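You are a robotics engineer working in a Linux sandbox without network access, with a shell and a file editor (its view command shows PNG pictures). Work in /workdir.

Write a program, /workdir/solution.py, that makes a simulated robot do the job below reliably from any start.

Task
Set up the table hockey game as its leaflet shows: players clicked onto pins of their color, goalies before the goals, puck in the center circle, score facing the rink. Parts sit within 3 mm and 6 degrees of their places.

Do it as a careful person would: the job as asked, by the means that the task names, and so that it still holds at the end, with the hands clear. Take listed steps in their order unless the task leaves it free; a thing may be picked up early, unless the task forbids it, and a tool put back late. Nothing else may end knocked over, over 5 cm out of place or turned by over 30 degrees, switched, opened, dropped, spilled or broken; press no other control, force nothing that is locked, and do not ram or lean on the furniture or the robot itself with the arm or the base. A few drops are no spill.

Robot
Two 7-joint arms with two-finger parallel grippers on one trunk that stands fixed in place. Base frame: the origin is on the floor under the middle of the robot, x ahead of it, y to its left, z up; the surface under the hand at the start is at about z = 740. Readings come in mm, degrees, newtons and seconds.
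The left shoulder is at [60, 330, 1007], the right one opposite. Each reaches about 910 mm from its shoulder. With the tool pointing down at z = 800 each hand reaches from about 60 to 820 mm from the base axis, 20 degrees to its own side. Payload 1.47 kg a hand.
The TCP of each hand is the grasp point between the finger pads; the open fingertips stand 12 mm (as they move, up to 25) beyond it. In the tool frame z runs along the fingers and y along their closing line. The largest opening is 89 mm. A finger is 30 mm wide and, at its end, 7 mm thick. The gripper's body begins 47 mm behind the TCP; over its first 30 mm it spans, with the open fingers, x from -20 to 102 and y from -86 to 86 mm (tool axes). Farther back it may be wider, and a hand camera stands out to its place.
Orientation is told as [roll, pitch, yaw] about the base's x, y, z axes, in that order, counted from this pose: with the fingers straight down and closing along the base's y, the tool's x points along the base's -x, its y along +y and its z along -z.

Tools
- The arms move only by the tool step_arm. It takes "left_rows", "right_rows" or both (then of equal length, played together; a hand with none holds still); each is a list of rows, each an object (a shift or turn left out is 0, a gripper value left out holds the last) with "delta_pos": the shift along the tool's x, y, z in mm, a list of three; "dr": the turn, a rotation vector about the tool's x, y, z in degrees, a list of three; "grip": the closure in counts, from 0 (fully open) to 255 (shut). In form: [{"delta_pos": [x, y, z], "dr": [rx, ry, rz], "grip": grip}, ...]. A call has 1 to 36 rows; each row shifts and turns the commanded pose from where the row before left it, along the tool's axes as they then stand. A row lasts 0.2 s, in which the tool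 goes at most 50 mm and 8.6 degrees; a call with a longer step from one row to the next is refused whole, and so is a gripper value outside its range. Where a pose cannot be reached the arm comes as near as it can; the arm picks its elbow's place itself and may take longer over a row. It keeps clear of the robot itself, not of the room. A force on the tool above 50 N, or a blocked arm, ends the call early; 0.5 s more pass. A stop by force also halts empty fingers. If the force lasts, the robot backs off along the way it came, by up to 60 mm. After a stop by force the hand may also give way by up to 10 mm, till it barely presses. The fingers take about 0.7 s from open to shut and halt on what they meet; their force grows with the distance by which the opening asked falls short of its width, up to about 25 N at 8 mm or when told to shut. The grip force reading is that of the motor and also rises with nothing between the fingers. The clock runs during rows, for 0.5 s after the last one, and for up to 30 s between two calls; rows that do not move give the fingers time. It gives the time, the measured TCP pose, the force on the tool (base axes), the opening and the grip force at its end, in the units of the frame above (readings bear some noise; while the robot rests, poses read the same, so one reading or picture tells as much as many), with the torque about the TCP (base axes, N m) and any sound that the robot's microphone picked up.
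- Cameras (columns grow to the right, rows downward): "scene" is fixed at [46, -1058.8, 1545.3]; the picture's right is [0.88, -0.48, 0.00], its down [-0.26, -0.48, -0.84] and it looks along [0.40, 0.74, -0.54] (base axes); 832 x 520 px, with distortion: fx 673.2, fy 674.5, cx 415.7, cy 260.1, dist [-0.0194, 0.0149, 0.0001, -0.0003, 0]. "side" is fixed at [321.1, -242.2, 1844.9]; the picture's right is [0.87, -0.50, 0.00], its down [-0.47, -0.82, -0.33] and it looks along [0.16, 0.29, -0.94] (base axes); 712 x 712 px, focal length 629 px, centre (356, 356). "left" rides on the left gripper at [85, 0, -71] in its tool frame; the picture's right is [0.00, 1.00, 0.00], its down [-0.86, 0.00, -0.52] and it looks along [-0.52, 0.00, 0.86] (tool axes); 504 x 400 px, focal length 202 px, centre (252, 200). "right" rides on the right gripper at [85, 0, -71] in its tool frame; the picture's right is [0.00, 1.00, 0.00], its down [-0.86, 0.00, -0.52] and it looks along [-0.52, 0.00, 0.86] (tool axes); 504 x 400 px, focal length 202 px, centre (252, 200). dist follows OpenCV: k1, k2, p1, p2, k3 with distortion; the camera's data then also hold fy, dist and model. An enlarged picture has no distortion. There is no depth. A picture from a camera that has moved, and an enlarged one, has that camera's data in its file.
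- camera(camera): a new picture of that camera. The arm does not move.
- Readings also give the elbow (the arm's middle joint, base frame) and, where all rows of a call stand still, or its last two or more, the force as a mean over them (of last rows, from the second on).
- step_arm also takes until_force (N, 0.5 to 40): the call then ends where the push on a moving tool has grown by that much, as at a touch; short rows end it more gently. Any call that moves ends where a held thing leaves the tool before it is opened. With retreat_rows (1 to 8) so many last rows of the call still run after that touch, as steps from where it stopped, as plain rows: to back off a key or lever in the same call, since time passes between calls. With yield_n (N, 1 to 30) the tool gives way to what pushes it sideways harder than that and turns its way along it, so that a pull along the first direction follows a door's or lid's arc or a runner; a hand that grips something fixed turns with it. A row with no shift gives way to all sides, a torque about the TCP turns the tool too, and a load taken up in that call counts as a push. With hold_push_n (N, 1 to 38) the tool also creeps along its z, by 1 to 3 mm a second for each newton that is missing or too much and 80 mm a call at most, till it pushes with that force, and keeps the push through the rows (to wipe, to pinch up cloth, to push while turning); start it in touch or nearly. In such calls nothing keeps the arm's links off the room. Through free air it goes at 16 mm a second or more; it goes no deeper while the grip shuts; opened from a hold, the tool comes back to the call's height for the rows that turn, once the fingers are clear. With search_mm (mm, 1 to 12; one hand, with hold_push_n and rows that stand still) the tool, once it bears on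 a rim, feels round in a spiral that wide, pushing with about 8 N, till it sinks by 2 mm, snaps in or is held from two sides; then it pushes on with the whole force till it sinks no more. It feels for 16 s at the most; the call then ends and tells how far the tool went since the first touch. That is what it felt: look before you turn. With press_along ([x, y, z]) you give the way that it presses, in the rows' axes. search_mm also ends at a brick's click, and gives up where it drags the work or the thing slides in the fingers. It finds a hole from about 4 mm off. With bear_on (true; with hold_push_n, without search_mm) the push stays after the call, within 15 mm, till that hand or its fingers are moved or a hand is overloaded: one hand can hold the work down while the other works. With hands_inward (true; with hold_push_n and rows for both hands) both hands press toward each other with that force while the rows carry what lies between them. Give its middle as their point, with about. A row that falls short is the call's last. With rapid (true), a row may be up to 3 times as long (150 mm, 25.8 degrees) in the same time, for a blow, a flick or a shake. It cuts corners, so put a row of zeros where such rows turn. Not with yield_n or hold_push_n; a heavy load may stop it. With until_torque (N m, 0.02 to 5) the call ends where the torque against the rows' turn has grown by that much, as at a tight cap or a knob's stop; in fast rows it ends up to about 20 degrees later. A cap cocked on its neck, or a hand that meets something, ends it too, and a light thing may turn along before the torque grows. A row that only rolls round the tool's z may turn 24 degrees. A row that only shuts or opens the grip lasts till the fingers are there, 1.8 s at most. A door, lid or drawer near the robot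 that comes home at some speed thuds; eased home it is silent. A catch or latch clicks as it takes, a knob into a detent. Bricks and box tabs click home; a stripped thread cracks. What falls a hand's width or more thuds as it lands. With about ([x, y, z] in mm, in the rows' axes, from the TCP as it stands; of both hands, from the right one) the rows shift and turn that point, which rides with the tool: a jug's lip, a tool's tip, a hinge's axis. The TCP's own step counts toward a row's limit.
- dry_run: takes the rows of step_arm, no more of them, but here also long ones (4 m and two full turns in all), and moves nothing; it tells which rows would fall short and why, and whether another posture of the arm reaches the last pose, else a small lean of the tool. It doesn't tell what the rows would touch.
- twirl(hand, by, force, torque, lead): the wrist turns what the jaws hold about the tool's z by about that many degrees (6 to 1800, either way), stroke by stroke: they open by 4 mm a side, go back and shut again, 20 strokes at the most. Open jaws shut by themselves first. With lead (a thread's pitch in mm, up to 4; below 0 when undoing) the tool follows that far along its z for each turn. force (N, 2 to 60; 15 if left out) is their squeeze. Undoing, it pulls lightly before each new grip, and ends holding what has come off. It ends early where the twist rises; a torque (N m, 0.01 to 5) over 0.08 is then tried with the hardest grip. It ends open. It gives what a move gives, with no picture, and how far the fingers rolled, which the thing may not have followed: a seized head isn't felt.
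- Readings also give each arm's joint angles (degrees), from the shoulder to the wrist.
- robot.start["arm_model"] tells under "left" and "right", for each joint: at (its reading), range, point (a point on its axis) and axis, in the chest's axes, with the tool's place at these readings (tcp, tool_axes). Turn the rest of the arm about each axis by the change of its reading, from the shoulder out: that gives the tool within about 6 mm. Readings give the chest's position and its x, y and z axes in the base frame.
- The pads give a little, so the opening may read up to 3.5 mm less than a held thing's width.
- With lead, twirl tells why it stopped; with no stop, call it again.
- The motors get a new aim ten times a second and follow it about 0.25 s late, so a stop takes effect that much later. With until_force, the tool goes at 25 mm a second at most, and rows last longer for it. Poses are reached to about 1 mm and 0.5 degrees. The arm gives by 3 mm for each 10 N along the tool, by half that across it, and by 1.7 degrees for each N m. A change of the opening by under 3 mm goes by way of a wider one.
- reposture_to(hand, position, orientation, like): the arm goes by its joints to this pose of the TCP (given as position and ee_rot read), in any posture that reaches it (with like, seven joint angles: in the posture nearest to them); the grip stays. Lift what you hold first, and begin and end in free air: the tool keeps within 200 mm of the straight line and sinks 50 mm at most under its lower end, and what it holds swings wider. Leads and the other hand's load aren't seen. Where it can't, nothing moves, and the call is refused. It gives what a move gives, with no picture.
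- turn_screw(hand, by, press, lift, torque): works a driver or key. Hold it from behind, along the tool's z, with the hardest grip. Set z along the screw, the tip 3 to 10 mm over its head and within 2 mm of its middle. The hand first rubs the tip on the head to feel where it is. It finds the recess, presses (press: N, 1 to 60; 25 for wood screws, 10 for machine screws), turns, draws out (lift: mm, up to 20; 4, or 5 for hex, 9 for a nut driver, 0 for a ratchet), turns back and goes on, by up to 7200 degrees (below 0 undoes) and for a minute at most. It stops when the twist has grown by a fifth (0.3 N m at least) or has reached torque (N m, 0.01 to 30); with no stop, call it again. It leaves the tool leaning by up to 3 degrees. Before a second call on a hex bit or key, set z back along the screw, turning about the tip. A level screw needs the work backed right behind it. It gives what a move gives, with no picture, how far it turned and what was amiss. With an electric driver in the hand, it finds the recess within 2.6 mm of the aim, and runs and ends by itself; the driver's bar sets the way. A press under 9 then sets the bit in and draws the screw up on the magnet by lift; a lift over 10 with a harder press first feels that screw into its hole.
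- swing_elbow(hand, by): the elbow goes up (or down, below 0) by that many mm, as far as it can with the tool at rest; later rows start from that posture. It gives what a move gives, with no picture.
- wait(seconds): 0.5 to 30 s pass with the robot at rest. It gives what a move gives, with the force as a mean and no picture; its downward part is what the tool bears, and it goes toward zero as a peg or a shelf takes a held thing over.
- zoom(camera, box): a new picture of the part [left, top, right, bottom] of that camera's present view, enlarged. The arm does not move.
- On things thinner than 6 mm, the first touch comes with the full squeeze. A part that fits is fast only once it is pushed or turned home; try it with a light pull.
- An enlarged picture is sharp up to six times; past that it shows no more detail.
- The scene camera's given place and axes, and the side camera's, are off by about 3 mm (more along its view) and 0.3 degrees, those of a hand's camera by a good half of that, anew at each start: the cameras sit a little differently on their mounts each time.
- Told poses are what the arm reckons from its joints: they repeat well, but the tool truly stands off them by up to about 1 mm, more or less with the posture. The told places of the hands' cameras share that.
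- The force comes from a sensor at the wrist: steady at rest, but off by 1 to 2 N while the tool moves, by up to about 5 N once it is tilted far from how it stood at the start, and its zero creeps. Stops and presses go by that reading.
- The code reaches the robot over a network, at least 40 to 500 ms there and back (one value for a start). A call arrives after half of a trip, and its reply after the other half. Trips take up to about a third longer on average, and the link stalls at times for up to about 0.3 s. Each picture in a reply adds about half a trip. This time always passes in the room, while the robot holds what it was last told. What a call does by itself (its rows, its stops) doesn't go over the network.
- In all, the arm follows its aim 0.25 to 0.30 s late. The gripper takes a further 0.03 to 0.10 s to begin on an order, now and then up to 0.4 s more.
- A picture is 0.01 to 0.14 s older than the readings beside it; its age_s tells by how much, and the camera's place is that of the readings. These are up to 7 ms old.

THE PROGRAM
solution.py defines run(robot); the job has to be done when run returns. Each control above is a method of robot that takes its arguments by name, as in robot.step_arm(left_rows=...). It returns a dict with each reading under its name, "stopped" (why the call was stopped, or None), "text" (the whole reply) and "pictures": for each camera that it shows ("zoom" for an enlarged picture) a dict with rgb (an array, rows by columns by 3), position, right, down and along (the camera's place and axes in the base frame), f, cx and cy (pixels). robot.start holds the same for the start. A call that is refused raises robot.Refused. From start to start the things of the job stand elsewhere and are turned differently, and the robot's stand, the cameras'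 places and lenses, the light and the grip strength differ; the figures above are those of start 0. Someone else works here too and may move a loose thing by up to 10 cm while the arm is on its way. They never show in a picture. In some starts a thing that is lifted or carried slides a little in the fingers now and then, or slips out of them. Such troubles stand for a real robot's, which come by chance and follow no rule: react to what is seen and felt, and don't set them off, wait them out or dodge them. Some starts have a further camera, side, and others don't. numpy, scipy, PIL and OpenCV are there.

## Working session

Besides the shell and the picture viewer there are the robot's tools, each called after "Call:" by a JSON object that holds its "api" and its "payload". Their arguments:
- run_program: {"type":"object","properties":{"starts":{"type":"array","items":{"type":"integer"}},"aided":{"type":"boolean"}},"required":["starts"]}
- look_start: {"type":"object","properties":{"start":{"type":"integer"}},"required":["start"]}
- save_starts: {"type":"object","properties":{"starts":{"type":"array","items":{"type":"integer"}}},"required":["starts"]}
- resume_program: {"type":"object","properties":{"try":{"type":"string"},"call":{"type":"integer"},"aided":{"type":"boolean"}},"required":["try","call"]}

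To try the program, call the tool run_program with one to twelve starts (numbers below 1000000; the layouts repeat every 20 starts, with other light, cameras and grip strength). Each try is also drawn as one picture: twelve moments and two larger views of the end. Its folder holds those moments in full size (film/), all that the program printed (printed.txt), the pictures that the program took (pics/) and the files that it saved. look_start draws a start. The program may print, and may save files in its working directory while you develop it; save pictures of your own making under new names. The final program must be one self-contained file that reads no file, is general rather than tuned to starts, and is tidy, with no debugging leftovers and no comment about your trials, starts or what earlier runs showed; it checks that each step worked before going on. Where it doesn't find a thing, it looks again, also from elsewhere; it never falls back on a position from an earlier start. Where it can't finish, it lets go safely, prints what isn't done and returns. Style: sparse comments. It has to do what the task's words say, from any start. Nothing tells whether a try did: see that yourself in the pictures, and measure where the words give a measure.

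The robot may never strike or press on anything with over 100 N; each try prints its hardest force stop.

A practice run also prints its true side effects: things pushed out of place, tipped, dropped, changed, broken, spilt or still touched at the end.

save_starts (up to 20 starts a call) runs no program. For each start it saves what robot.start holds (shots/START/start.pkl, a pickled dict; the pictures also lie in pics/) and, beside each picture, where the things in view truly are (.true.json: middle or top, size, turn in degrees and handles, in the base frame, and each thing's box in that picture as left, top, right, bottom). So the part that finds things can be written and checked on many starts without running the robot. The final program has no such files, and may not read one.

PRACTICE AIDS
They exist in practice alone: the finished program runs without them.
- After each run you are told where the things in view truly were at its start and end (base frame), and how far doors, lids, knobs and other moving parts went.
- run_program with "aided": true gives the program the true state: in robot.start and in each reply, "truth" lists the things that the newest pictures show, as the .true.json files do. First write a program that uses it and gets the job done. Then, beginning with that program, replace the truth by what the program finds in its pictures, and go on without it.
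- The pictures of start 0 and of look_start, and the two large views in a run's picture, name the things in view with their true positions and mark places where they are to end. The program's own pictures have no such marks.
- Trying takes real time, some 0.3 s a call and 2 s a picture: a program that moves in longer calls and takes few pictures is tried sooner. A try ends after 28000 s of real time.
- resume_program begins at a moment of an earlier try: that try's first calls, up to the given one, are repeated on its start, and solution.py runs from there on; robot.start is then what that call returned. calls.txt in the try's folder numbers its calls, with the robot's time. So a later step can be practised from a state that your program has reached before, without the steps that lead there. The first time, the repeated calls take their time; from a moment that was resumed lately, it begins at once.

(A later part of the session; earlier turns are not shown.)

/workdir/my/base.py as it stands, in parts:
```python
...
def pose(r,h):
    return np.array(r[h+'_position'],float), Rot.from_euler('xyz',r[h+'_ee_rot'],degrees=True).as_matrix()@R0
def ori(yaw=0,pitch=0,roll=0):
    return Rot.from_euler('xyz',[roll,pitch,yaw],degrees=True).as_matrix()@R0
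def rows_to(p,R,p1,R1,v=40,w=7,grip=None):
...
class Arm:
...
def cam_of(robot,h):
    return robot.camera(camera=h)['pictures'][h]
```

Call:
{"api": "run_program", "payload": {"starts": [0], "aided": true}}

```text
start 0: the program ran to its end; ended at 62 s after 59 calls; force stops 0; side effects: none; picture: runs/007_start0/film.png
truly, at the start (base frame, mm): toy goal middle [736.0, 111.0, 759.0], turned 0.0 degrees; end screen middle [759.0, 397.0, 778.0], turned -91.0 degrees; scoreboard post middle [716.0, -378.0, 795.0], turned -105.0 degrees; toy goal middle [790.0, -249.0, 759.0], turned -77.0 degrees; end screen middle [709.0, 398.0, 778.0], turned -91.0 degrees; scoreboard post middle [730.0, -324.0, 795.0], turned -105.0 degrees; toy scoreboard middle [557.0, -328.0, 763.0], turned 1.0 degrees; toy puck middle [506.0, 320.0, 745.0], turned 175.0 degrees; purple toy goalie middle [444.0, 345.0, 772.0], turned 48.0 degrees; purple toy skater middle [388.0, 254.0, 772.0], turned -99.0 degrees; purple toy skater middle [462.0, 413.0, 772.0], turned 41.0 degrees; purple toy skater middle [521.0, 434.0, 772.0], turned -60.0 degrees; purple toy skater middle [382.0, 203.0, 772.0], turned -98.0 degrees; purple toy skater middle [657.0, 347.0, 772.0], turned -170.0 degrees; orange toy goalie middle [731.0, -60.0, 772.0], turned -65.0 degrees; orange toy skater middle [391.0, -98.0, 772.0], turned -116.0 degrees
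truly, at the end (base frame, mm): toy goal middle [736.0, 111.0, 759.0], turned 0.0 degrees; end screen middle [759.0, 397.0, 778.0], turned -91.0 degrees; scoreboard post middle [716.0, -378.0, 795.0], turned -105.0 degrees; toy goal middle [790.0, -249.0, 759.0], turned -77.0 degrees; end screen middle [709.0, 398.0, 778.0], turned -91.0 degrees; scoreboard post middle [730.0, -324.0, 795.0], turned -105.0 degrees; toy scoreboard middle [557.0, -328.0, 763.0], turned 1.0 degrees; toy puck middle [506.0, 320.0, 745.0], turned 175.0 degrees; purple toy goalie middle [444.0, 345.0, 772.0], turned 48.0 degrees; purple toy skater middle [388.0, 254.0, 772.0], turned -99.0 degrees; purple toy skater middle [414.0, 434.0, 752.0], turned 103.0 degrees; purple toy skater middle [521.0, 434.0, 772.0], turned -60.0 degrees; purple toy skater middle [382.0, 203.0, 772.0], turned -98.0 degrees; purple toy skater middle [657.0, 347.0, 772.0], turned -170.0 degrees; orange toy goalie middle [731.0, -60.0, 772.0], turned -65.0 degrees; orange toy skater middle [391.0, -98.0, 772.0], turned -116.0 degrees
sk-10 [344. -90. 818.] [343.5, -90.1, 818.2] [-0.1, -15.1, -10.0] [23.0, -7.1, 20.7, 155.3, -24.2, 24.4, -104.7] None
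sk-55 [363. -59. 818.] [363.5, -58.2, 818.0] [0.2, -15.0, -55.3] [23.5, 5.8, 24.1, 137.7, -25.4, 43.1, -57.5] None
sk-100 [399. -51. 818.] [398.9, -50.5, 818.1] [0.2, -15.0, -100.2] [24.7, 16.3, 19.5, 122.2, -17.2, 55.9, -24.4] None
sk-145 [430. -70. 818.] [429.6, -70.5, 818.2] [0.1, -15.0, -145.1] [22.4, 19.9, 13.6, 116.1, -5.2, 59.7, 4.0] None
sk-190 [ 438. -106.  818.] [438.0, -106.6, 818.1] [-0.1, -14.7, 170.0] [18.9, 15.4, 8.1, 122.8, 8.4, 54.1, 31.3] None
sk-235 [ 419. -137.  818.] [418.4, -137.3, 817.9] [-0.2, -15.0, 124.9] [17.8, 5.2, 4.6, 138.2, 21.7, 41.9, 60.6] None
sk-280 [ 383. -145.  818.] [382.5, -145.0, 818.2] [0.1, -15.1, 80.1] [19.5, -6.4, 7.8, 154.7, 30.8, 25.7, 100.0] None
sk-305 [ 363. -137.  818.] [363.6, -136.9, 818.4] [0.1, -15.1, 55.1] [18.2, -10.8, 16.1, 161.2, 29.4, 17.2, 132.0] None
sktop [323. -98. 855.] [322.5, -98.1, 854.5] [0.2, 12.2, -180.0] [27.2, -18.5, 18.7, 158.3, -5.7, 31.0, 50.2] None
go20 [399. 329. 818.] [399.3, 328.0, 817.9] [0.1, -14.9, 19.9] [71.2, -48.5, -76.0, 159.2, -78.4, 51.7, -103.0] None
go65 [424. 301. 818.] [424.5, 300.4, 818.0] [0.0, -15.2, 65.1] [92.0, -31.6, -81.6, 148.0, -62.7, 53.9, -57.3] None
go110 [460. 300. 818.] [460.4, 299.0, 817.2] [0.2, -15.1, 110.1] [117.2, -27.2, -104.1, 132.3, -46.1, 60.5, -25.9] None
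go155 [488. 325. 818.] [488.1, 323.7, 817.1] [-0.1, -15.2, 155.0] [124.6, -31.3, -116.3, 120.8, -35.8, 65.7, 4.5] None
go200 [489. 361. 818.] [489.3, 360.9, 817.5] [-0.2, -15.0, -159.9] [120.2, -27.9, -122.3, 120.9, -21.8, 60.6, 31.4] None
go245 [464. 389. 818.] [464.9, 388.0, 817.9] [0.0, -14.8, -115.1] [109.1, -16.6, -121.7, 132.4, -3.2, 48.0, 54.7] None
go290 [428. 390. 818.] [428.0, 390.1, 817.5] [0.1, -15.0, -69.9] [103.9, 5.3, -118.3, 148.1, 33.2, 37.6, 68.5] None
go335 [400. 365. 818.] [400.7, 364.8, 817.9] [0.0, -15.1, -25.0] [114.1, 25.9, -116.1, 159.6, 62.6, 34.1, 99.4] None
gotop [376. 345. 855.] [376.6, 343.8, 854.9] [0.2, 12.1, -179.7] [146.9, 32.3, -143.8, 165.6, 34.8, 33.6, -27.1] None
```

View /workdir/runs/007_start0/a.png

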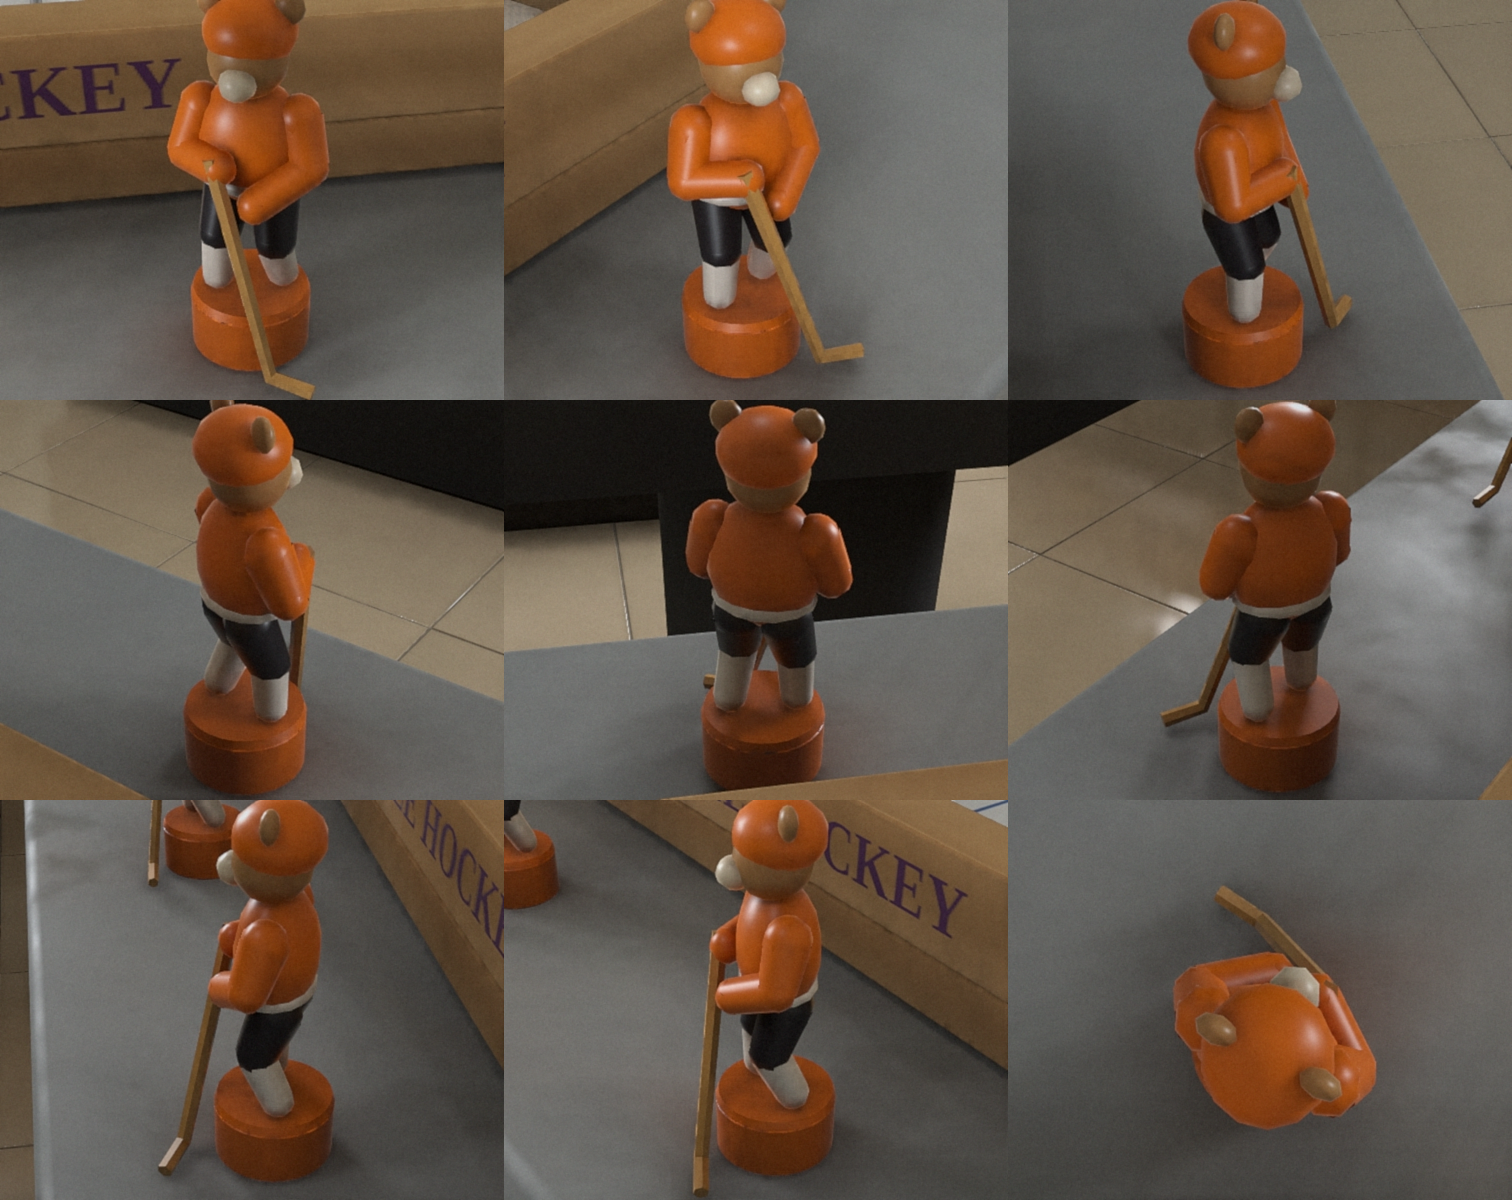

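View /workdir/runs/007_start0/b.png

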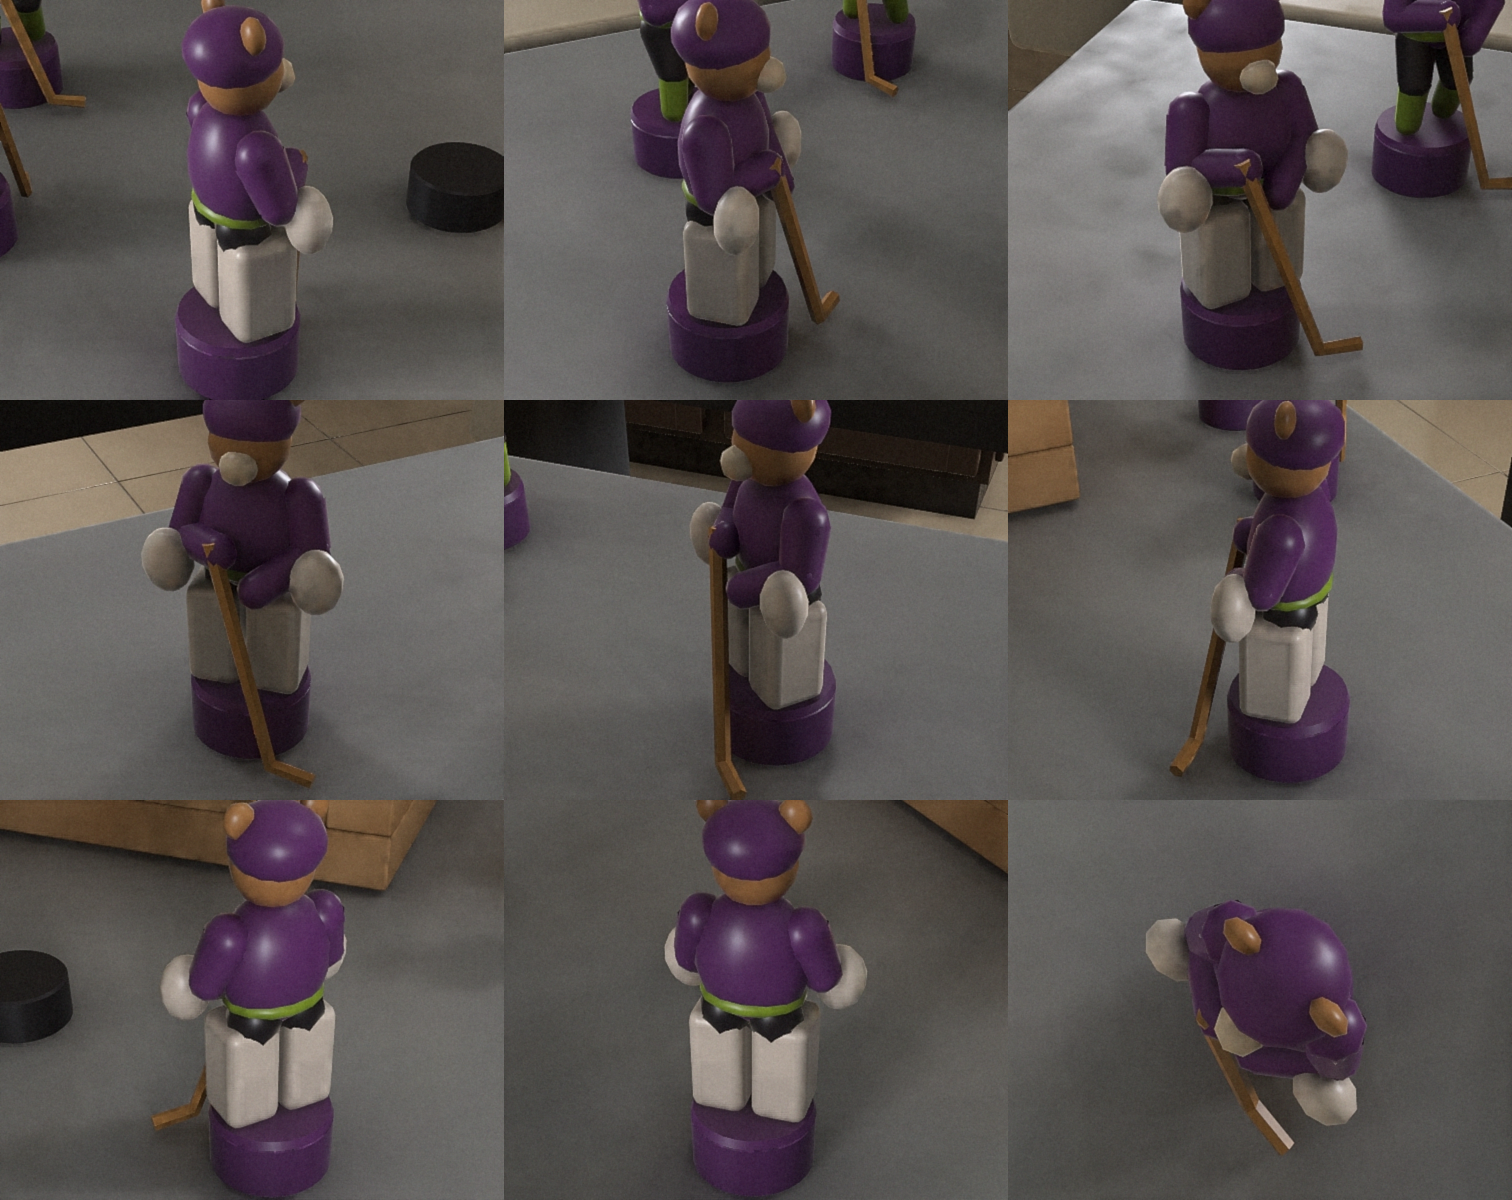

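```bash
cd /workdir && cat > my/tri.py <<'E'
import numpy as np, pickle, json
def ray(c,u,v):
    d=np.array(c['along'])+np.array(c['right'])*(u-c['cx'])/c['f']+np.array(c['down'])*(v-c['cy'])/c.get('fy',c['f'])
    return np.array(c['position'],float),d/np.linalg.norm(d)
def onz(c,u,v,z=740):
    o,d=ray(c,u,v); return o+d*(z-o[2])/d[2]
def tri(obs):
    A=np.zeros((3,3));b=np.zeros(3)
    for c,u,v in obs:
        o,d=ray(c,u,v);M=np.eye(3)-np.outer(d,d);A+=M;b+=M@o
    return np.linalg.solve(A,b)
if __name__=='__main__':
    np.set_printoptions(precision=0,suppress=True)
    P=pickle.load(open('shots/0/start.pkl','rb'))['pictures']
    sc,sd=P['scene'],P['side']
    print('leaflet TL',tri([(sc,482,91),(sd,531,107)]),'TR',tri([(sc,599,153),(sd,694,311)]),'BR',tri([(sc,528,285),(sd,556,405)]),'BL',onz(sd,436,227))
    print('glass base',tri([(sc,596,405),(sd,626,600)]),'glass top',tri([(sc,607,330),(sd,658,614)]))
    print('lid',onz(sc,522,435),'punch leaflet TL',tri([(sc,707,216),(sd,760,480)]),'BL',onz(sd,640,560))
    print('tower base', onz(sc,620,500))
    for z in (900,950,1000): print(onz(sc,638,418,z))
E
python3 my/tri.py
```

```text
leaflet TL [ 932.  242. 1009.] TR [ 925. -174. 1012.] BR [ 783. -173.  749.] BL [790. 250. 740.]
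glass base [ 688. -496.  741.] glass top [ 667. -499.  906.]
lid [ 545. -490.  740.] punch leaflet TL [ 888. -430.  994.] BL [ 745. -457.  740.]
tower base [ 596. -655.  740.]
[ 595. -651.  900.]
[ 553. -683.  950.]
[ 510. -715. 1000.]
```

```bash
cd /workdir && cat my/base.py > solution.py; cat >> solution.py <<'E'
import pickle,time
def both(robot,L,R,pl,Rl,pr,Rr):
    pl=np.array(pl,float);pr=np.array(pr,float)
    a=rows_to(L.p,L.R,pl,Rl,v=48,w=8);b=rows_to(R.p,R.R,pr,Rr,v=48,w=8)
    n=max(len(a),len(b)); a+=[{}]*(n-len(a)); b+=[{}]*(n-len(b))
    r=robot.step_arm(left_rows=a,right_rows=b)
    L.p,L.R,R.p,R.R=pl,Rl,pr,Rr
    for A in (L,R):
        pm,Rm=pose(r,A.h)
        if r['stopped'] or np.linalg.norm(pm-A.p)>4:
            print('SHORT',A.h,A.p.round(1),pm,r['stopped']); A.p,A.R=pm,Rm
    return r
def run(robot):
    t0=time.time()
    R=Arm(robot,'right'); L=Arm(robot,'left')
    out=[]
    for pl,pr in [((400,420),(400,-100)),((400,260),(400,-250)),((400,100),(400,-400)),((420,-50),(420,-540)),((590,0),(620,-520)),((640,130),(660,-390)),((660,270),(640,-250)),((660,410),(600,-100))]:
        r=both(robot,L,R,(*pl,1020),ori(90),(*pr,1020),ori(-90))
        out+=[cam_of(robot,'left'),cam_of(robot,'right')]
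    print(r['left_joint angles'],r['right_joint angles'],t0,time.time()-t0)
    pickle.dump(out,open('out.pkl','wb'))
E
```

```text
(no output)
```

Call:
{"api": "run_program", "payload": {"starts": [0,2,3,4,5,13], "aided": true}}

```text
start 0: the program ran to its end; ended at 21 s after 24 calls; force stops 0; side effects: none; picture: runs/008_start0/film.png
truly, at the start (base frame, mm): toy goal middle [736.0, 111.0, 759.0], turned 0.0 degrees; end screen middle [759.0, 397.0, 778.0], turned -91.0 degrees; scoreboard post middle [716.0, -378.0, 795.0], turned -105.0 degrees; toy goal middle [790.0, -249.0, 759.0], turned -77.0 degrees; end screen middle [709.0, 398.0, 778.0], turned -91.0 degrees; scoreboard post middle [730.0, -324.0, 795.0], turned -105.0 degrees; toy scoreboard middle [557.0, -328.0, 763.0], turned 1.0 degrees; toy puck middle [506.0, 320.0, 745.0], turned 175.0 degrees; purple toy goalie middle [444.0, 345.0, 772.0], turned 48.0 degrees; purple toy skater middle [388.0, 254.0, 772.0], turned -99.0 degrees; purple toy skater middle [462.0, 413.0, 772.0], turned 41.0 degrees; purple toy skater middle [521.0, 434.0, 772.0], turned -60.0 degrees; purple toy skater middle [382.0, 203.0, 772.0], turned -98.0 degrees; purple toy skater middle [657.0, 347.0, 772.0], turned -170.0 degrees; orange toy goalie middle [731.0, -60.0, 772.0], turned -65.0 degrees; orange toy skater middle [391.0, -98.0, 772.0], turned -116.0 degrees
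truly, at the end (base frame, mm): toy goal middle [736.0, 111.0, 759.0], turned 0.0 degrees; end screen middle [759.0, 397.0, 778.0], turned -91.0 degrees; scoreboard post middle [716.0, -378.0, 795.0], turned -105.0 degrees; toy goal middle [790.0, -249.0, 759.0], turned -77.0 degrees; end screen middle [709.0, 398.0, 778.0], turned -91.0 degrees; scoreboard post middle [730.0, -324.0, 795.0], turned -105.0 degrees; toy scoreboard middle [557.0, -328.0, 763.0], turned 1.0 degrees; toy puck middle [506.0, 320.0, 745.0], turned 175.0 degrees; purple toy goalie middle [444.0, 345.0, 772.0], turned 48.0 degrees; purple toy skater middle [388.0, 254.0, 772.0], turned -99.0 degrees; purple toy skater middle [462.0, 413.0, 772.0], turned 41.0 degrees; purple toy skater middle [521.0, 434.0, 772.0], turned -60.0 degrees; purple toy skater middle [382.0, 203.0, 772.0], turned -98.0 degrees; purple toy skater middle [657.0, 347.0, 772.0], turned -170.0 degrees; orange toy goalie middle [731.0, -60.0, 772.0], turned -65.0 degrees; orange toy skater middle [391.0, -98.0, 772.0], turned -116.0 degrees
[18.2, 31.4, -37.8, 71.7, 18.6, 83.2, -107.8] [36.6, 22.9, -17.8, 79.3, 6.8, 78.8, -71.3] 1798030198.902374 52.059253454208374

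start 2: the program ran to its end; ended at 23 s after 24 calls; force stops 0; side effects: none; picture: runs/008_start2/film.png
truly, at the start (base frame, mm): toy goal middle [342.0, 322.0, 759.0], turned 178.0 degrees; end screen middle [551.0, 372.0, 778.0], turned -90.0 degrees; scoreboard post middle [495.0, -278.0, 795.0], turned -88.0 degrees; toy goal middle [233.0, -194.0, 759.0], turned 158.0 degrees; end screen middle [501.0, 372.0, 778.0], turned -90.0 degrees; scoreboard post middle [492.0, -222.0, 795.0], turned -88.0 degrees; toy scoreboard middle [567.0, -302.0, 763.0], turned 98.0 degrees; toy puck middle [439.0, 479.0, 745.0], turned 146.0 degrees; purple toy goalie middle [243.0, 44.0, 772.0], turned -147.0 degrees; purple toy skater middle [298.0, 424.0, 772.0], turned 122.0 degrees; purple toy skater middle [499.0, 485.0, 772.0], turned 15.0 degrees; purple toy skater middle [246.0, 298.0, 772.0], turned -93.0 degrees; purple toy skater middle [646.0, 321.0, 772.0], turned 53.0 degrees; purple toy skater middle [251.0, 239.0, 772.0], turned -66.0 degrees; orange toy goalie middle [317.0, -270.0, 772.0], turned 132.0 degrees; orange toy skater middle [655.0, -227.0, 772.0], turned -3.0 degrees
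truly, at the end (base frame, mm): toy goal middle [342.0, 322.0, 759.0], turned 178.0 degrees; end screen middle [551.0, 372.0, 778.0], turned -90.0 degrees; scoreboard post middle [495.0, -278.0, 795.0], turned -88.0 degrees; toy goal middle [233.0, -194.0, 759.0], turned 158.0 degrees; end screen middle [501.0, 372.0, 778.0], turned -90.0 degrees; scoreboard post middle [492.0, -222.0, 795.0], turned -88.0 degrees; toy scoreboard middle [567.0, -302.0, 763.0], turned 98.0 degrees; toy puck middle [439.0, 479.0, 745.0], turned 146.0 degrees; purple toy goalie middle [243.0, 44.0, 772.0], turned -147.0 degrees; purple toy skater middle [298.0, 424.0, 772.0], turned 122.0 degrees; purple toy skater middle [499.0, 485.0, 772.0], turned 15.0 degrees; purple toy skater middle [246.0, 298.0, 772.0], turned -93.0 degrees; purple toy skater middle [646.0, 321.0, 772.0], turned 53.0 degrees; purple toy skater middle [251.0, 239.0, 772.0], turned -66.0 degrees; orange toy goalie middle [317.0, -270.0, 772.0], turned 132.0 degrees; orange toy skater middle [655.0, -227.0, 772.0], turned -3.0 degrees
[17.1, 31.0, -36.5, 71.6, 18.0, 83.0, -107.7] [34.1, 22.9, -14.5, 78.9, 5.6, 78.9, -70.4] 1798030257.4225643 36.04365849494934

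start 3: the program ran to its end; ended at 23 s after 24 calls; force stops 0; side effects: none; picture: runs/008_start3/film.png
truly, at the start (base frame, mm): toy goal middle [517.0, 208.0, 759.0], turned -138.0 degrees; end screen middle [655.0, 195.0, 778.0], turned -96.0 degrees; scoreboard post middle [655.0, -483.0, 795.0], turned -90.0 degrees; toy goal middle [554.0, -519.0, 759.0], turned 172.0 degrees; end screen middle [606.0, 200.0, 778.0], turned -96.0 degrees; scoreboard post middle [655.0, -427.0, 795.0], turned -90.0 degrees; toy scoreboard middle [805.0, -379.0, 763.0], turned -14.0 degrees; toy puck middle [803.0, 190.0, 745.0], turned 138.0 degrees; purple toy goalie middle [627.0, 303.0, 772.0], turned -6.0 degrees; purple toy skater middle [815.0, 276.0, 772.0], turned -159.0 degrees; purple toy skater middle [348.0, 9.0, 772.0], turned -73.0 degrees; purple toy skater middle [351.0, 79.0, 772.0], turned 161.0 degrees; purple toy skater middle [444.0, 279.0, 772.0], turned 58.0 degrees; purple toy skater middle [337.0, 276.0, 772.0], turned 144.0 degrees; orange toy goalie middle [708.0, -358.0, 772.0], turned 145.0 degrees; orange toy skater middle [497.0, -375.0, 772.0], turned 124.0 degrees
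truly, at the end (base frame, mm): toy goal middle [517.0, 208.0, 759.0], turned -138.0 degrees; end screen middle [655.0, 195.0, 778.0], turned -96.0 degrees; scoreboard post middle [655.0, -483.0, 795.0], turned -90.0 degrees; toy goal middle [554.0, -519.0, 759.0], turned 172.0 degrees; end screen middle [606.0, 200.0, 778.0], turned -96.0 degrees; scoreboard post middle [655.0, -427.0, 795.0], turned -90.0 degrees; toy scoreboard middle [805.0, -379.0, 763.0], turned -14.0 degrees; toy puck middle [803.0, 190.0, 745.0], turned 138.0 degrees; purple toy goalie middle [627.0, 303.0, 772.0], turned -6.0 degrees; purple toy skater middle [815.0, 276.0, 772.0], turned -159.0 degrees; purple toy skater middle [348.0, 9.0, 772.0], turned -73.0 degrees; purple toy skater middle [351.0, 79.0, 772.0], turned 161.0 degrees; purple toy skater middle [444.0, 279.0, 772.0], turned 58.0 degrees; purple toy skater middle [337.0, 276.0, 772.0], turned 144.0 degrees; orange toy goalie middle [708.0, -358.0, 772.0], turned 145.0 degrees; orange toy skater middle [497.0, -375.0, 772.0], turned 124.0 degrees
[11.9, 29.0, -27.8, 72.5, 13.2, 81.6, -104.9] [45.1, 24.6, -29.5, 78.9, 12.0, 79.6, -74.2] 1798030196.662953 53.76797270774841

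start 4: the program ran to its end; ended at 32 s after 24 calls; force stops 0; side effects: none; picture: runs/008_start4/film.png
truly, at the start (base frame, mm): toy goal middle [683.0, 110.0, 759.0], turned 131.0 degrees; end screen middle [573.0, 145.0, 778.0], turned -90.0 degrees; scoreboard post middle [579.0, -514.0, 795.0], turned -99.0 degrees; toy goal middle [739.0, -443.0, 759.0], turned 107.0 degrees; end screen middle [523.0, 145.0, 778.0], turned -90.0 degrees; scoreboard post middle [587.0, -459.0, 795.0], turned -99.0 degrees; toy scoreboard middle [689.0, -550.0, 763.0], turned -160.0 degrees; toy puck middle [341.0, 90.0, 745.0], turned -23.0 degrees; purple toy goalie middle [427.0, 208.0, 772.0], turned 32.0 degrees; purple toy skater middle [628.0, 184.0, 772.0], turned 21.0 degrees; purple toy skater middle [793.0, 157.0, 772.0], turned -10.0 degrees; purple toy skater middle [400.0, 83.0, 772.0], turned 83.0 degrees; purple toy skater middle [292.0, 130.0, 772.0], turned 15.0 degrees; purple toy skater middle [372.0, 186.0, 772.0], turned -3.0 degrees; orange toy goalie middle [346.0, -502.0, 772.0], turned 169.0 degrees; orange toy skater middle [560.0, -611.0, 772.0], turned 109.0 degrees
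truly, at the end (base frame, mm): toy goal middle [683.0, 110.0, 759.0], turned 131.0 degrees; end screen middle [573.0, 145.0, 778.0], turned -90.0 degrees; scoreboard post middle [579.0, -514.0, 795.0], turned -99.0 degrees; toy goal middle [739.0, -443.0, 759.0], turned 107.0 degrees; end screen middle [523.0, 145.0, 778.0], turned -90.0 degrees; scoreboard post middle [587.0, -459.0, 795.0], turned -99.0 degrees; toy scoreboard middle [689.0, -550.0, 763.0], turned -160.0 degrees; toy puck middle [341.0, 90.0, 745.0], turned -23.0 degrees; purple toy goalie middle [427.0, 208.0, 772.0], turned 32.0 degrees; purple toy skater middle [628.0, 184.0, 772.0], turned 21.0 degrees; purple toy skater middle [793.0, 157.0, 772.0], turned -10.0 degrees; purple toy skater middle [400.0, 83.0, 772.0], turned 83.0 degrees; purple toy skater middle [292.0, 130.0, 772.0], turned 15.0 degrees; purple toy skater middle [372.0, 186.0, 772.0], turned -3.0 degrees; orange toy goalie middle [346.0, -502.0, 772.0], turned 169.0 degrees; orange toy skater middle [560.0, -611.0, 772.0], turned 109.0 degrees
[1.8, 27.2, -13.3, 72.4, 6.3, 80.9, -101.1] [50.6, 26.2, -37.2, 78.7, 15.5, 80.3, -76.3] 1798030198.7419631 64.2951409816742

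start 5: the program ran to its end; ended at 11 s after 24 calls; force stops 0; side effects: none; picture: runs/008_start5/film.png
truly, at the start (base frame, mm): toy goal middle [310.0, 310.0, 759.0], turned 163.0 degrees; end screen middle [625.0, 366.0, 778.0], turned -74.0 degrees; scoreboard post middle [555.0, -333.0, 795.0], turned -90.0 degrees; toy goal middle [493.0, -345.0, 759.0], turned -14.0 degrees; end screen middle [577.0, 353.0, 778.0], turned -74.0 degrees; scoreboard post middle [555.0, -277.0, 795.0], turned -90.0 degrees; toy scoreboard middle [395.0, -413.0, 763.0], turned -4.0 degrees; toy puck middle [480.0, 279.0, 745.0], turned 146.0 degrees; purple toy goalie middle [584.0, 183.0, 772.0], turned -66.0 degrees; purple toy skater middle [379.0, 420.0, 772.0], turned -93.0 degrees; purple toy skater middle [241.0, 349.0, 772.0], turned 119.0 degrees; purple toy skater middle [240.0, 429.0, 772.0], turned 129.0 degrees; purple toy skater middle [240.0, 55.0, 772.0], turned -23.0 degrees; purple toy skater middle [225.0, 200.0, 772.0], turned -42.0 degrees; orange toy goalie middle [610.0, -408.0, 772.0], turned -131.0 degrees; orange toy skater middle [435.0, -236.0, 772.0], turned -158.0 degrees
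truly, at the end (base frame, mm): toy goal middle [310.0, 310.0, 759.0], turned 163.0 degrees; end screen middle [625.0, 366.0, 778.0], turned -74.0 degrees; scoreboard post middle [555.0, -333.0, 795.0], turned -90.0 degrees; toy goal middle [493.0, -345.0, 759.0], turned -14.0 degrees; end screen middle [577.0, 353.0, 778.0], turned -74.0 degrees; scoreboard post middle [555.0, -277.0, 795.0], turned -90.0 degrees; toy scoreboard middle [395.0, -413.0, 763.0], turned -4.0 degrees; toy puck middle [480.0, 279.0, 745.0], turned 146.0 degrees; purple toy goalie middle [584.0, 183.0, 772.0], turned -66.0 degrees; purple toy skater middle [379.0, 420.0, 772.0], turned -93.0 degrees; purple toy skater middle [241.0, 349.0, 772.0], turned 119.0 degrees; purple toy skater middle [240.0, 429.0, 772.0], turned 129.0 degrees; purple toy skater middle [240.0, 55.0, 772.0], turned -23.0 degrees; purple toy skater middle [225.0, 200.0, 772.0], turned -42.0 degrees; orange toy goalie middle [610.0, -408.0, 772.0], turned -131.0 degrees; orange toy skater middle [435.0, -236.0, 772.0], turned -158.0 degrees
SHORT left [ 400.  260. 1020.] [ 399.7  413.4 1022.2] None
SHORT right [ 400. -250. 1020.] [ 400.  -137.9 1019.5] None
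SHORT left [ 400.  100. 1020.] [ 399.8  413.5 1022.3] None
SHORT right [ 400. -400. 1020.] [ 399.5 -182.2 1020. ] None
SHORT left [ 420.  -50. 1020.] [ 399.9  413.1 1022.3] None
SHORT right [ 420. -540. 1020.] [ 402.4 -226.3 1020.3] None
SHORT left [ 590.    0. 1020.] [ 399.9  413.4 1022.2] None
SHORT right [ 620. -520. 1020.] [ 430.7 -263.1 1019.6] None
SHORT left [ 640.  130. 1020.] [ 399.7  413.3 1022.2] None
SHORT right [ 660. -390. 1020.] [ 468.  -284.3 1020.1] None
SHORT left [ 660.  270. 1020.] [ 400.   412.9 1022.2] None
SHORT right [ 640. -250. 1020.] [ 510.5 -275.6 1020. ] None
SHORT left [ 660.  410. 1020.] [ 400.   413.1 1022.2] None
SHORT right [ 600. -100. 1020.] [ 528.9 -240.  1020.2] None
[-151.5, -110.3, 25.9, 120.5, 72.6, 154.6, 175.6] [3.0, 0.0, 7.9, 108.1, -0.1, 72.1, -79.1] 1798030198.887281 40.35988402366638

start 13: the program ran to its end; ended at 19 s after 24 calls; force stops 0; side effects: none; picture: runs/008_start13/film.png
truly, at the start (base frame, mm): toy goal middle [467.0, 85.0, 759.0], turned 79.0 degrees; end screen middle [603.0, 155.0, 778.0], turned -88.0 degrees; scoreboard post middle [620.0, -547.0, 795.0], turned -79.0 degrees; toy goal middle [476.0, -574.0, 759.0], turned 108.0 degrees; end screen middle [553.0, 154.0, 778.0], turned -88.0 degrees; scoreboard post middle [610.0, -492.0, 795.0], turned -79.0 degrees; toy scoreboard middle [737.0, -460.0, 763.0], turned 102.0 degrees; toy puck middle [326.0, 257.0, 745.0], turned 157.0 degrees; purple toy goalie middle [298.0, -116.0, 772.0], turned -6.0 degrees; purple toy skater middle [356.0, 95.0, 772.0], turned -108.0 degrees; purple toy skater middle [292.0, -32.0, 772.0], turned 43.0 degrees; purple toy skater middle [353.0, 185.0, 772.0], turned -43.0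 degrees; purple toy skater middle [700.0, 151.0, 772.0], turned 21.0 degrees; purple toy skater middle [434.0, 148.0, 772.0], turned -36.0 degrees; orange toy goalie middle [521.0, -485.0, 772.0], turned -77.0 degrees; orange toy skater middle [260.0, -532.0, 772.0], turned -60.0 degrees
truly, at the end (base frame, mm): toy goal middle [467.0, 85.0, 759.0], turned 79.0 degrees; end screen middle [603.0, 155.0, 778.0], turned -88.0 degrees; scoreboard post middle [620.0, -547.0, 795.0], turned -79.0 degrees; toy goal middle [476.0, -574.0, 759.0], turned 108.0 degrees; end screen middle [553.0, 154.0, 778.0], turned -88.0 degrees; scoreboard post middle [610.0, -492.0, 795.0], turned -79.0 degrees; toy scoreboard middle [737.0, -460.0, 763.0], turned 102.0 degrees; toy puck middle [326.0, 257.0, 745.0], turned 157.0 degrees; purple toy goalie middle [298.0, -116.0, 772.0], turned -6.0 degrees; purple toy skater middle [356.0, 95.0, 772.0], turned -108.0 degrees; purple toy skater middle [292.0, -32.0, 772.0], turned 43.0 degrees; purple toy skater middle [353.0, 185.0, 772.0], turned -43.0 degrees; purple toy skater middle [700.0, 151.0, 772.0], turned 21.0 degrees; purple toy skater middle [434.0, 148.0, 772.0], turned -36.0 degrees; orange toy goalie middle [521.0, -485.0, 772.0], turned -77.0 degrees; orange toy skater middle [260.0, -532.0, 772.0], turned -60.0 degrees
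[-8.8, 26.9, 1.8, 72.2, -0.7, 80.9, -97.0] [158.1, -39.2, -111.1, 77.3, -36.4, 87.1, -46.2] 1798030256.564626 32.12650537490845
```

```bash
cd /workdir; tail -n 3 runs/0{08,09,1*}_*/printed.txt
```

```text
==> runs/008_start0/printed.txt <==
[18.2, 31.4, -37.8, 71.7, 18.6, 83.2, -107.8] [36.6, 22.9, -17.8, 79.3, 6.8, 78.8, -71.3] 1798030198.902374 52.059253454208374

==> runs/008_start13/printed.txt <==
[-8.8, 26.9, 1.8, 72.2, -0.7, 80.9, -97.0] [158.1, -39.2, -111.1, 77.3, -36.4, 87.1, -46.2] 1798030256.564626 32.12650537490845

==> runs/008_start2/printed.txt <==
[17.1, 31.0, -36.5, 71.6, 18.0, 83.0, -107.7] [34.1, 22.9, -14.5, 78.9, 5.6, 78.9, -70.4] 1798030257.4225643 36.04365849494934

==> runs/008_start3/printed.txt <==
[11.9, 29.0, -27.8, 72.5, 13.2, 81.6, -104.9] [45.1, 24.6, -29.5, 78.9, 12.0, 79.6, -74.2] 1798030196.662953 53.76797270774841

==> runs/008_start4/printed.txt <==
[1.8, 27.2, -13.3, 72.4, 6.3, 80.9, -101.1] [50.6, 26.2, -37.2, 78.7, 15.5, 80.3, -76.3] 1798030198.7419631 64.2951409816742

==> runs/008_start5/printed.txt <==
SHORT left [ 660.  410. 1020.] [ 400.   413.1 1022.2] None
SHORT right [ 600. -100. 1020.] [ 528.9 -240.  1020.2] None
[-151.5, -110.3, 25.9, 120.5, 72.6, 154.6, 175.6] [3.0, 0.0, 7.9, 108.1, -0.1, 72.1, -79.1] 1798030198.887281 40.35988402366638tail: cannot open 'runs/009_*/printed.txt' for reading: No such file or directory
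tail: cannot open 'runs/01*_*/printed.txt' for reading: No such file or directory
```

```bash
cd /workdir && python3 - <<'E'
import pickle,numpy as np,cv2
for s in range(20):
    d=pickle.load(open(f'shots/{s}/start.pkl','rb'))
    print(s,d['left_joint angles'],d['left_elbow'][2],d['left_ee_rot'],'|',d['right_joint angles'],d['right_elbow'][2],d['right_ee_rot'])
o=pickle.load(open('runs/008_start4/out.pkl','rb'))
ims=[c['rgb'] for c in o]
cv2.imwrite('my/t.png',np.vstack([np.hstack(ims[j:j+4]) for j in range(0,16,4)])[...,::-1])
E
```

```text
0 [82.1, -46.2, -45.0, 123.0, -30.8, 92.8, -134.1] 1237.1 [0.0, -0.1, 0.2] | [28.7, 1.2, 5.4, 110.5, -0.1, 68.2, -145.8] 1299.0 [0.0, 0.0, 0.0]
1 [61.4, -27.7, -23.3, 120.2, -10.6, 85.6, -138.6] 1289.0 [0.0, 0.0, 0.0] | [83.2, -20.8, -50.6, 120.1, -16.6, 74.1, -140.9] 1293.2 [0.0, 0.0, 0.0]
2 [91.9, -41.4, -77.0, 106.8, -40.2, 85.7, -157.3] 1235.0 [0.0, 0.0, 0.1] | [26.2, 8.3, 14.1, 87.3, -2.0, 84.6, -139.6] 1290.1 [0.1, 0.0, 0.0]
3 [72.9, -32.0, -60.3, 122.7, -28.3, 76.2, -155.9] 1268.9 [0.0, -0.1, 0.1] | [36.4, -6.7, -7.7, 119.8, -1.0, 66.8, -150.8] 1304.1 [0.0, 0.0, 0.0]
4 [58.9, -29.4, -21.9, 121.3, -10.4, 86.7, -139.6] 1285.9 [0.1, 0.3, 0.0] | [42.3, -8.1, -13.5, 117.5, -2.0, 70.4, -150.4] 1303.9 [0.0, 0.0, 0.0]
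5 [-63.9, -41.0, 41.0, 124.6, 25.6, 88.7, 148.8] 1253.9 [-0.1, -0.1, 0.0] | [11.5, 7.5, 23.0, 96.1, -3.0, 77.0, -145.0] 1291.1 [0.0, 0.0, 0.0]
6 [-26.8, -14.2, 6.9, 115.2, 1.7, 79.0, 159.5] 1303.9 [0.0, 0.0, 0.0] | [32.4, 11.0, 9.7, 88.1, -1.8, 81.0, -137.7] 1285.0 [0.0, 0.0, 0.0]
7 [83.0, -41.7, -46.3, 121.5, -28.8, 90.0, -135.1] 1249.9 [0.0, -0.1, 0.0] | [36.9, -7.2, -8.1, 118.0, -1.1, 69.1, -150.8] 1304.0 [0.0, -0.1, 0.0]
8 [73.2, -27.7, -49.4, 122.8, -21.3, 77.0, -147.7] 1282.1 [0.0, 0.0, 0.0] | [42.0, -7.7, -13.2, 119.3, -1.9, 68.2, -150.4] 1303.9 [0.0, 0.0, 0.1]
9 [-63.9, -41.7, 42.2, 127.6, 26.7, 86.2, 148.2] 1251.9 [-0.1, -0.1, -0.1] | [29.2, 10.7, 12.4, 98.9, -2.4, 70.8, -137.8] 1285.0 [-0.1, 0.0, 0.1]
10 [36.1, -26.6, -16.7, 128.1, -7.6, 77.6, -157.3] 1291.1 [0.0, 0.0, 0.0] | [54.3, -10.0, -25.0, 117.3, -4.4, 71.7, -149.0] 1304.1 [0.1, -0.1, 0.0]
11 [65.6, -29.4, -42.6, 119.0, -19.5, 84.0, -151.0] 1281.2 [0.0, 0.1, -0.1] | [42.0, -7.9, -13.4, 119.6, -2.0, 68.1, -150.5] 1304.2 [0.0, 0.0, 0.0]
12 [68.7, -34.6, -38.6, 121.4, -20.8, 87.2, -143.5] 1271.0 [0.1, 0.0, 0.0] | [7.5, 4.9, 22.4, 104.9, -2.0, 70.6, -149.6] 1295.1 [0.0, 0.0, 0.1]
13 [40.1, -11.6, -13.1, 119.2, -2.8, 72.1, -152.0] 1303.9 [0.0, 0.0, 0.0] | [77.3, -37.3, -44.9, 124.2, -25.6, 84.6, -138.7] 1263.1 [-0.1, -0.1, 0.2]
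14 [71.4, -29.6, -53.3, 129.4, -24.7, 71.0, -149.5] 1277.0 [-0.1, -0.1, 0.0] | [36.1, -9.1, 3.9, 107.6, 0.6, 81.5, -140.1] 1305.0 [0.0, 0.0, 0.0]
15 [84.1, -36.9, -47.8, 120.0, -26.7, 87.1, -135.8] 1262.1 [0.1, -0.2, 0.1] | [40.8, -12.8, -2.3, 116.0, -0.6, 76.8, -141.3] 1304.1 [0.0, 0.0, 0.1]
16 [40.0, -11.7, -13.2, 119.3, -2.7, 72.1, -152.0] 1304.0 [0.0, 0.0, 0.1] | [81.6, -30.8, -48.4, 121.8, -22.9, 80.6, -138.4] 1275.9 [0.0, 0.0, -0.1]
17 [-67.4, -21.4, 49.1, 116.2, 16.3, 78.7, 156.3] 1292.1 [0.1, 0.1, -0.1] | [10.4, 24.8, 30.2, 81.2, -12.6, 77.4, -139.0] 1254.1 [-0.1, -0.1, 0.0]
18 [72.0, -32.7, -59.6, 122.1, -28.5, 77.5, -156.4] 1267.9 [0.0, -0.1, 0.0] | [43.1, -8.7, -13.9, 110.9, -2.2, 77.5, -150.3] 1304.0 [0.0, 0.0, 0.1]
19 [38.7, -19.1, -15.5, 123.5, -5.2, 75.1, -154.6] 1300.0 [0.0, 0.0, 0.1] | [-56.2, 39.9, 83.4, 94.8, -40.0, 82.1, -148.2] 1228.0 [0.0, 0.0, 0.1]
```

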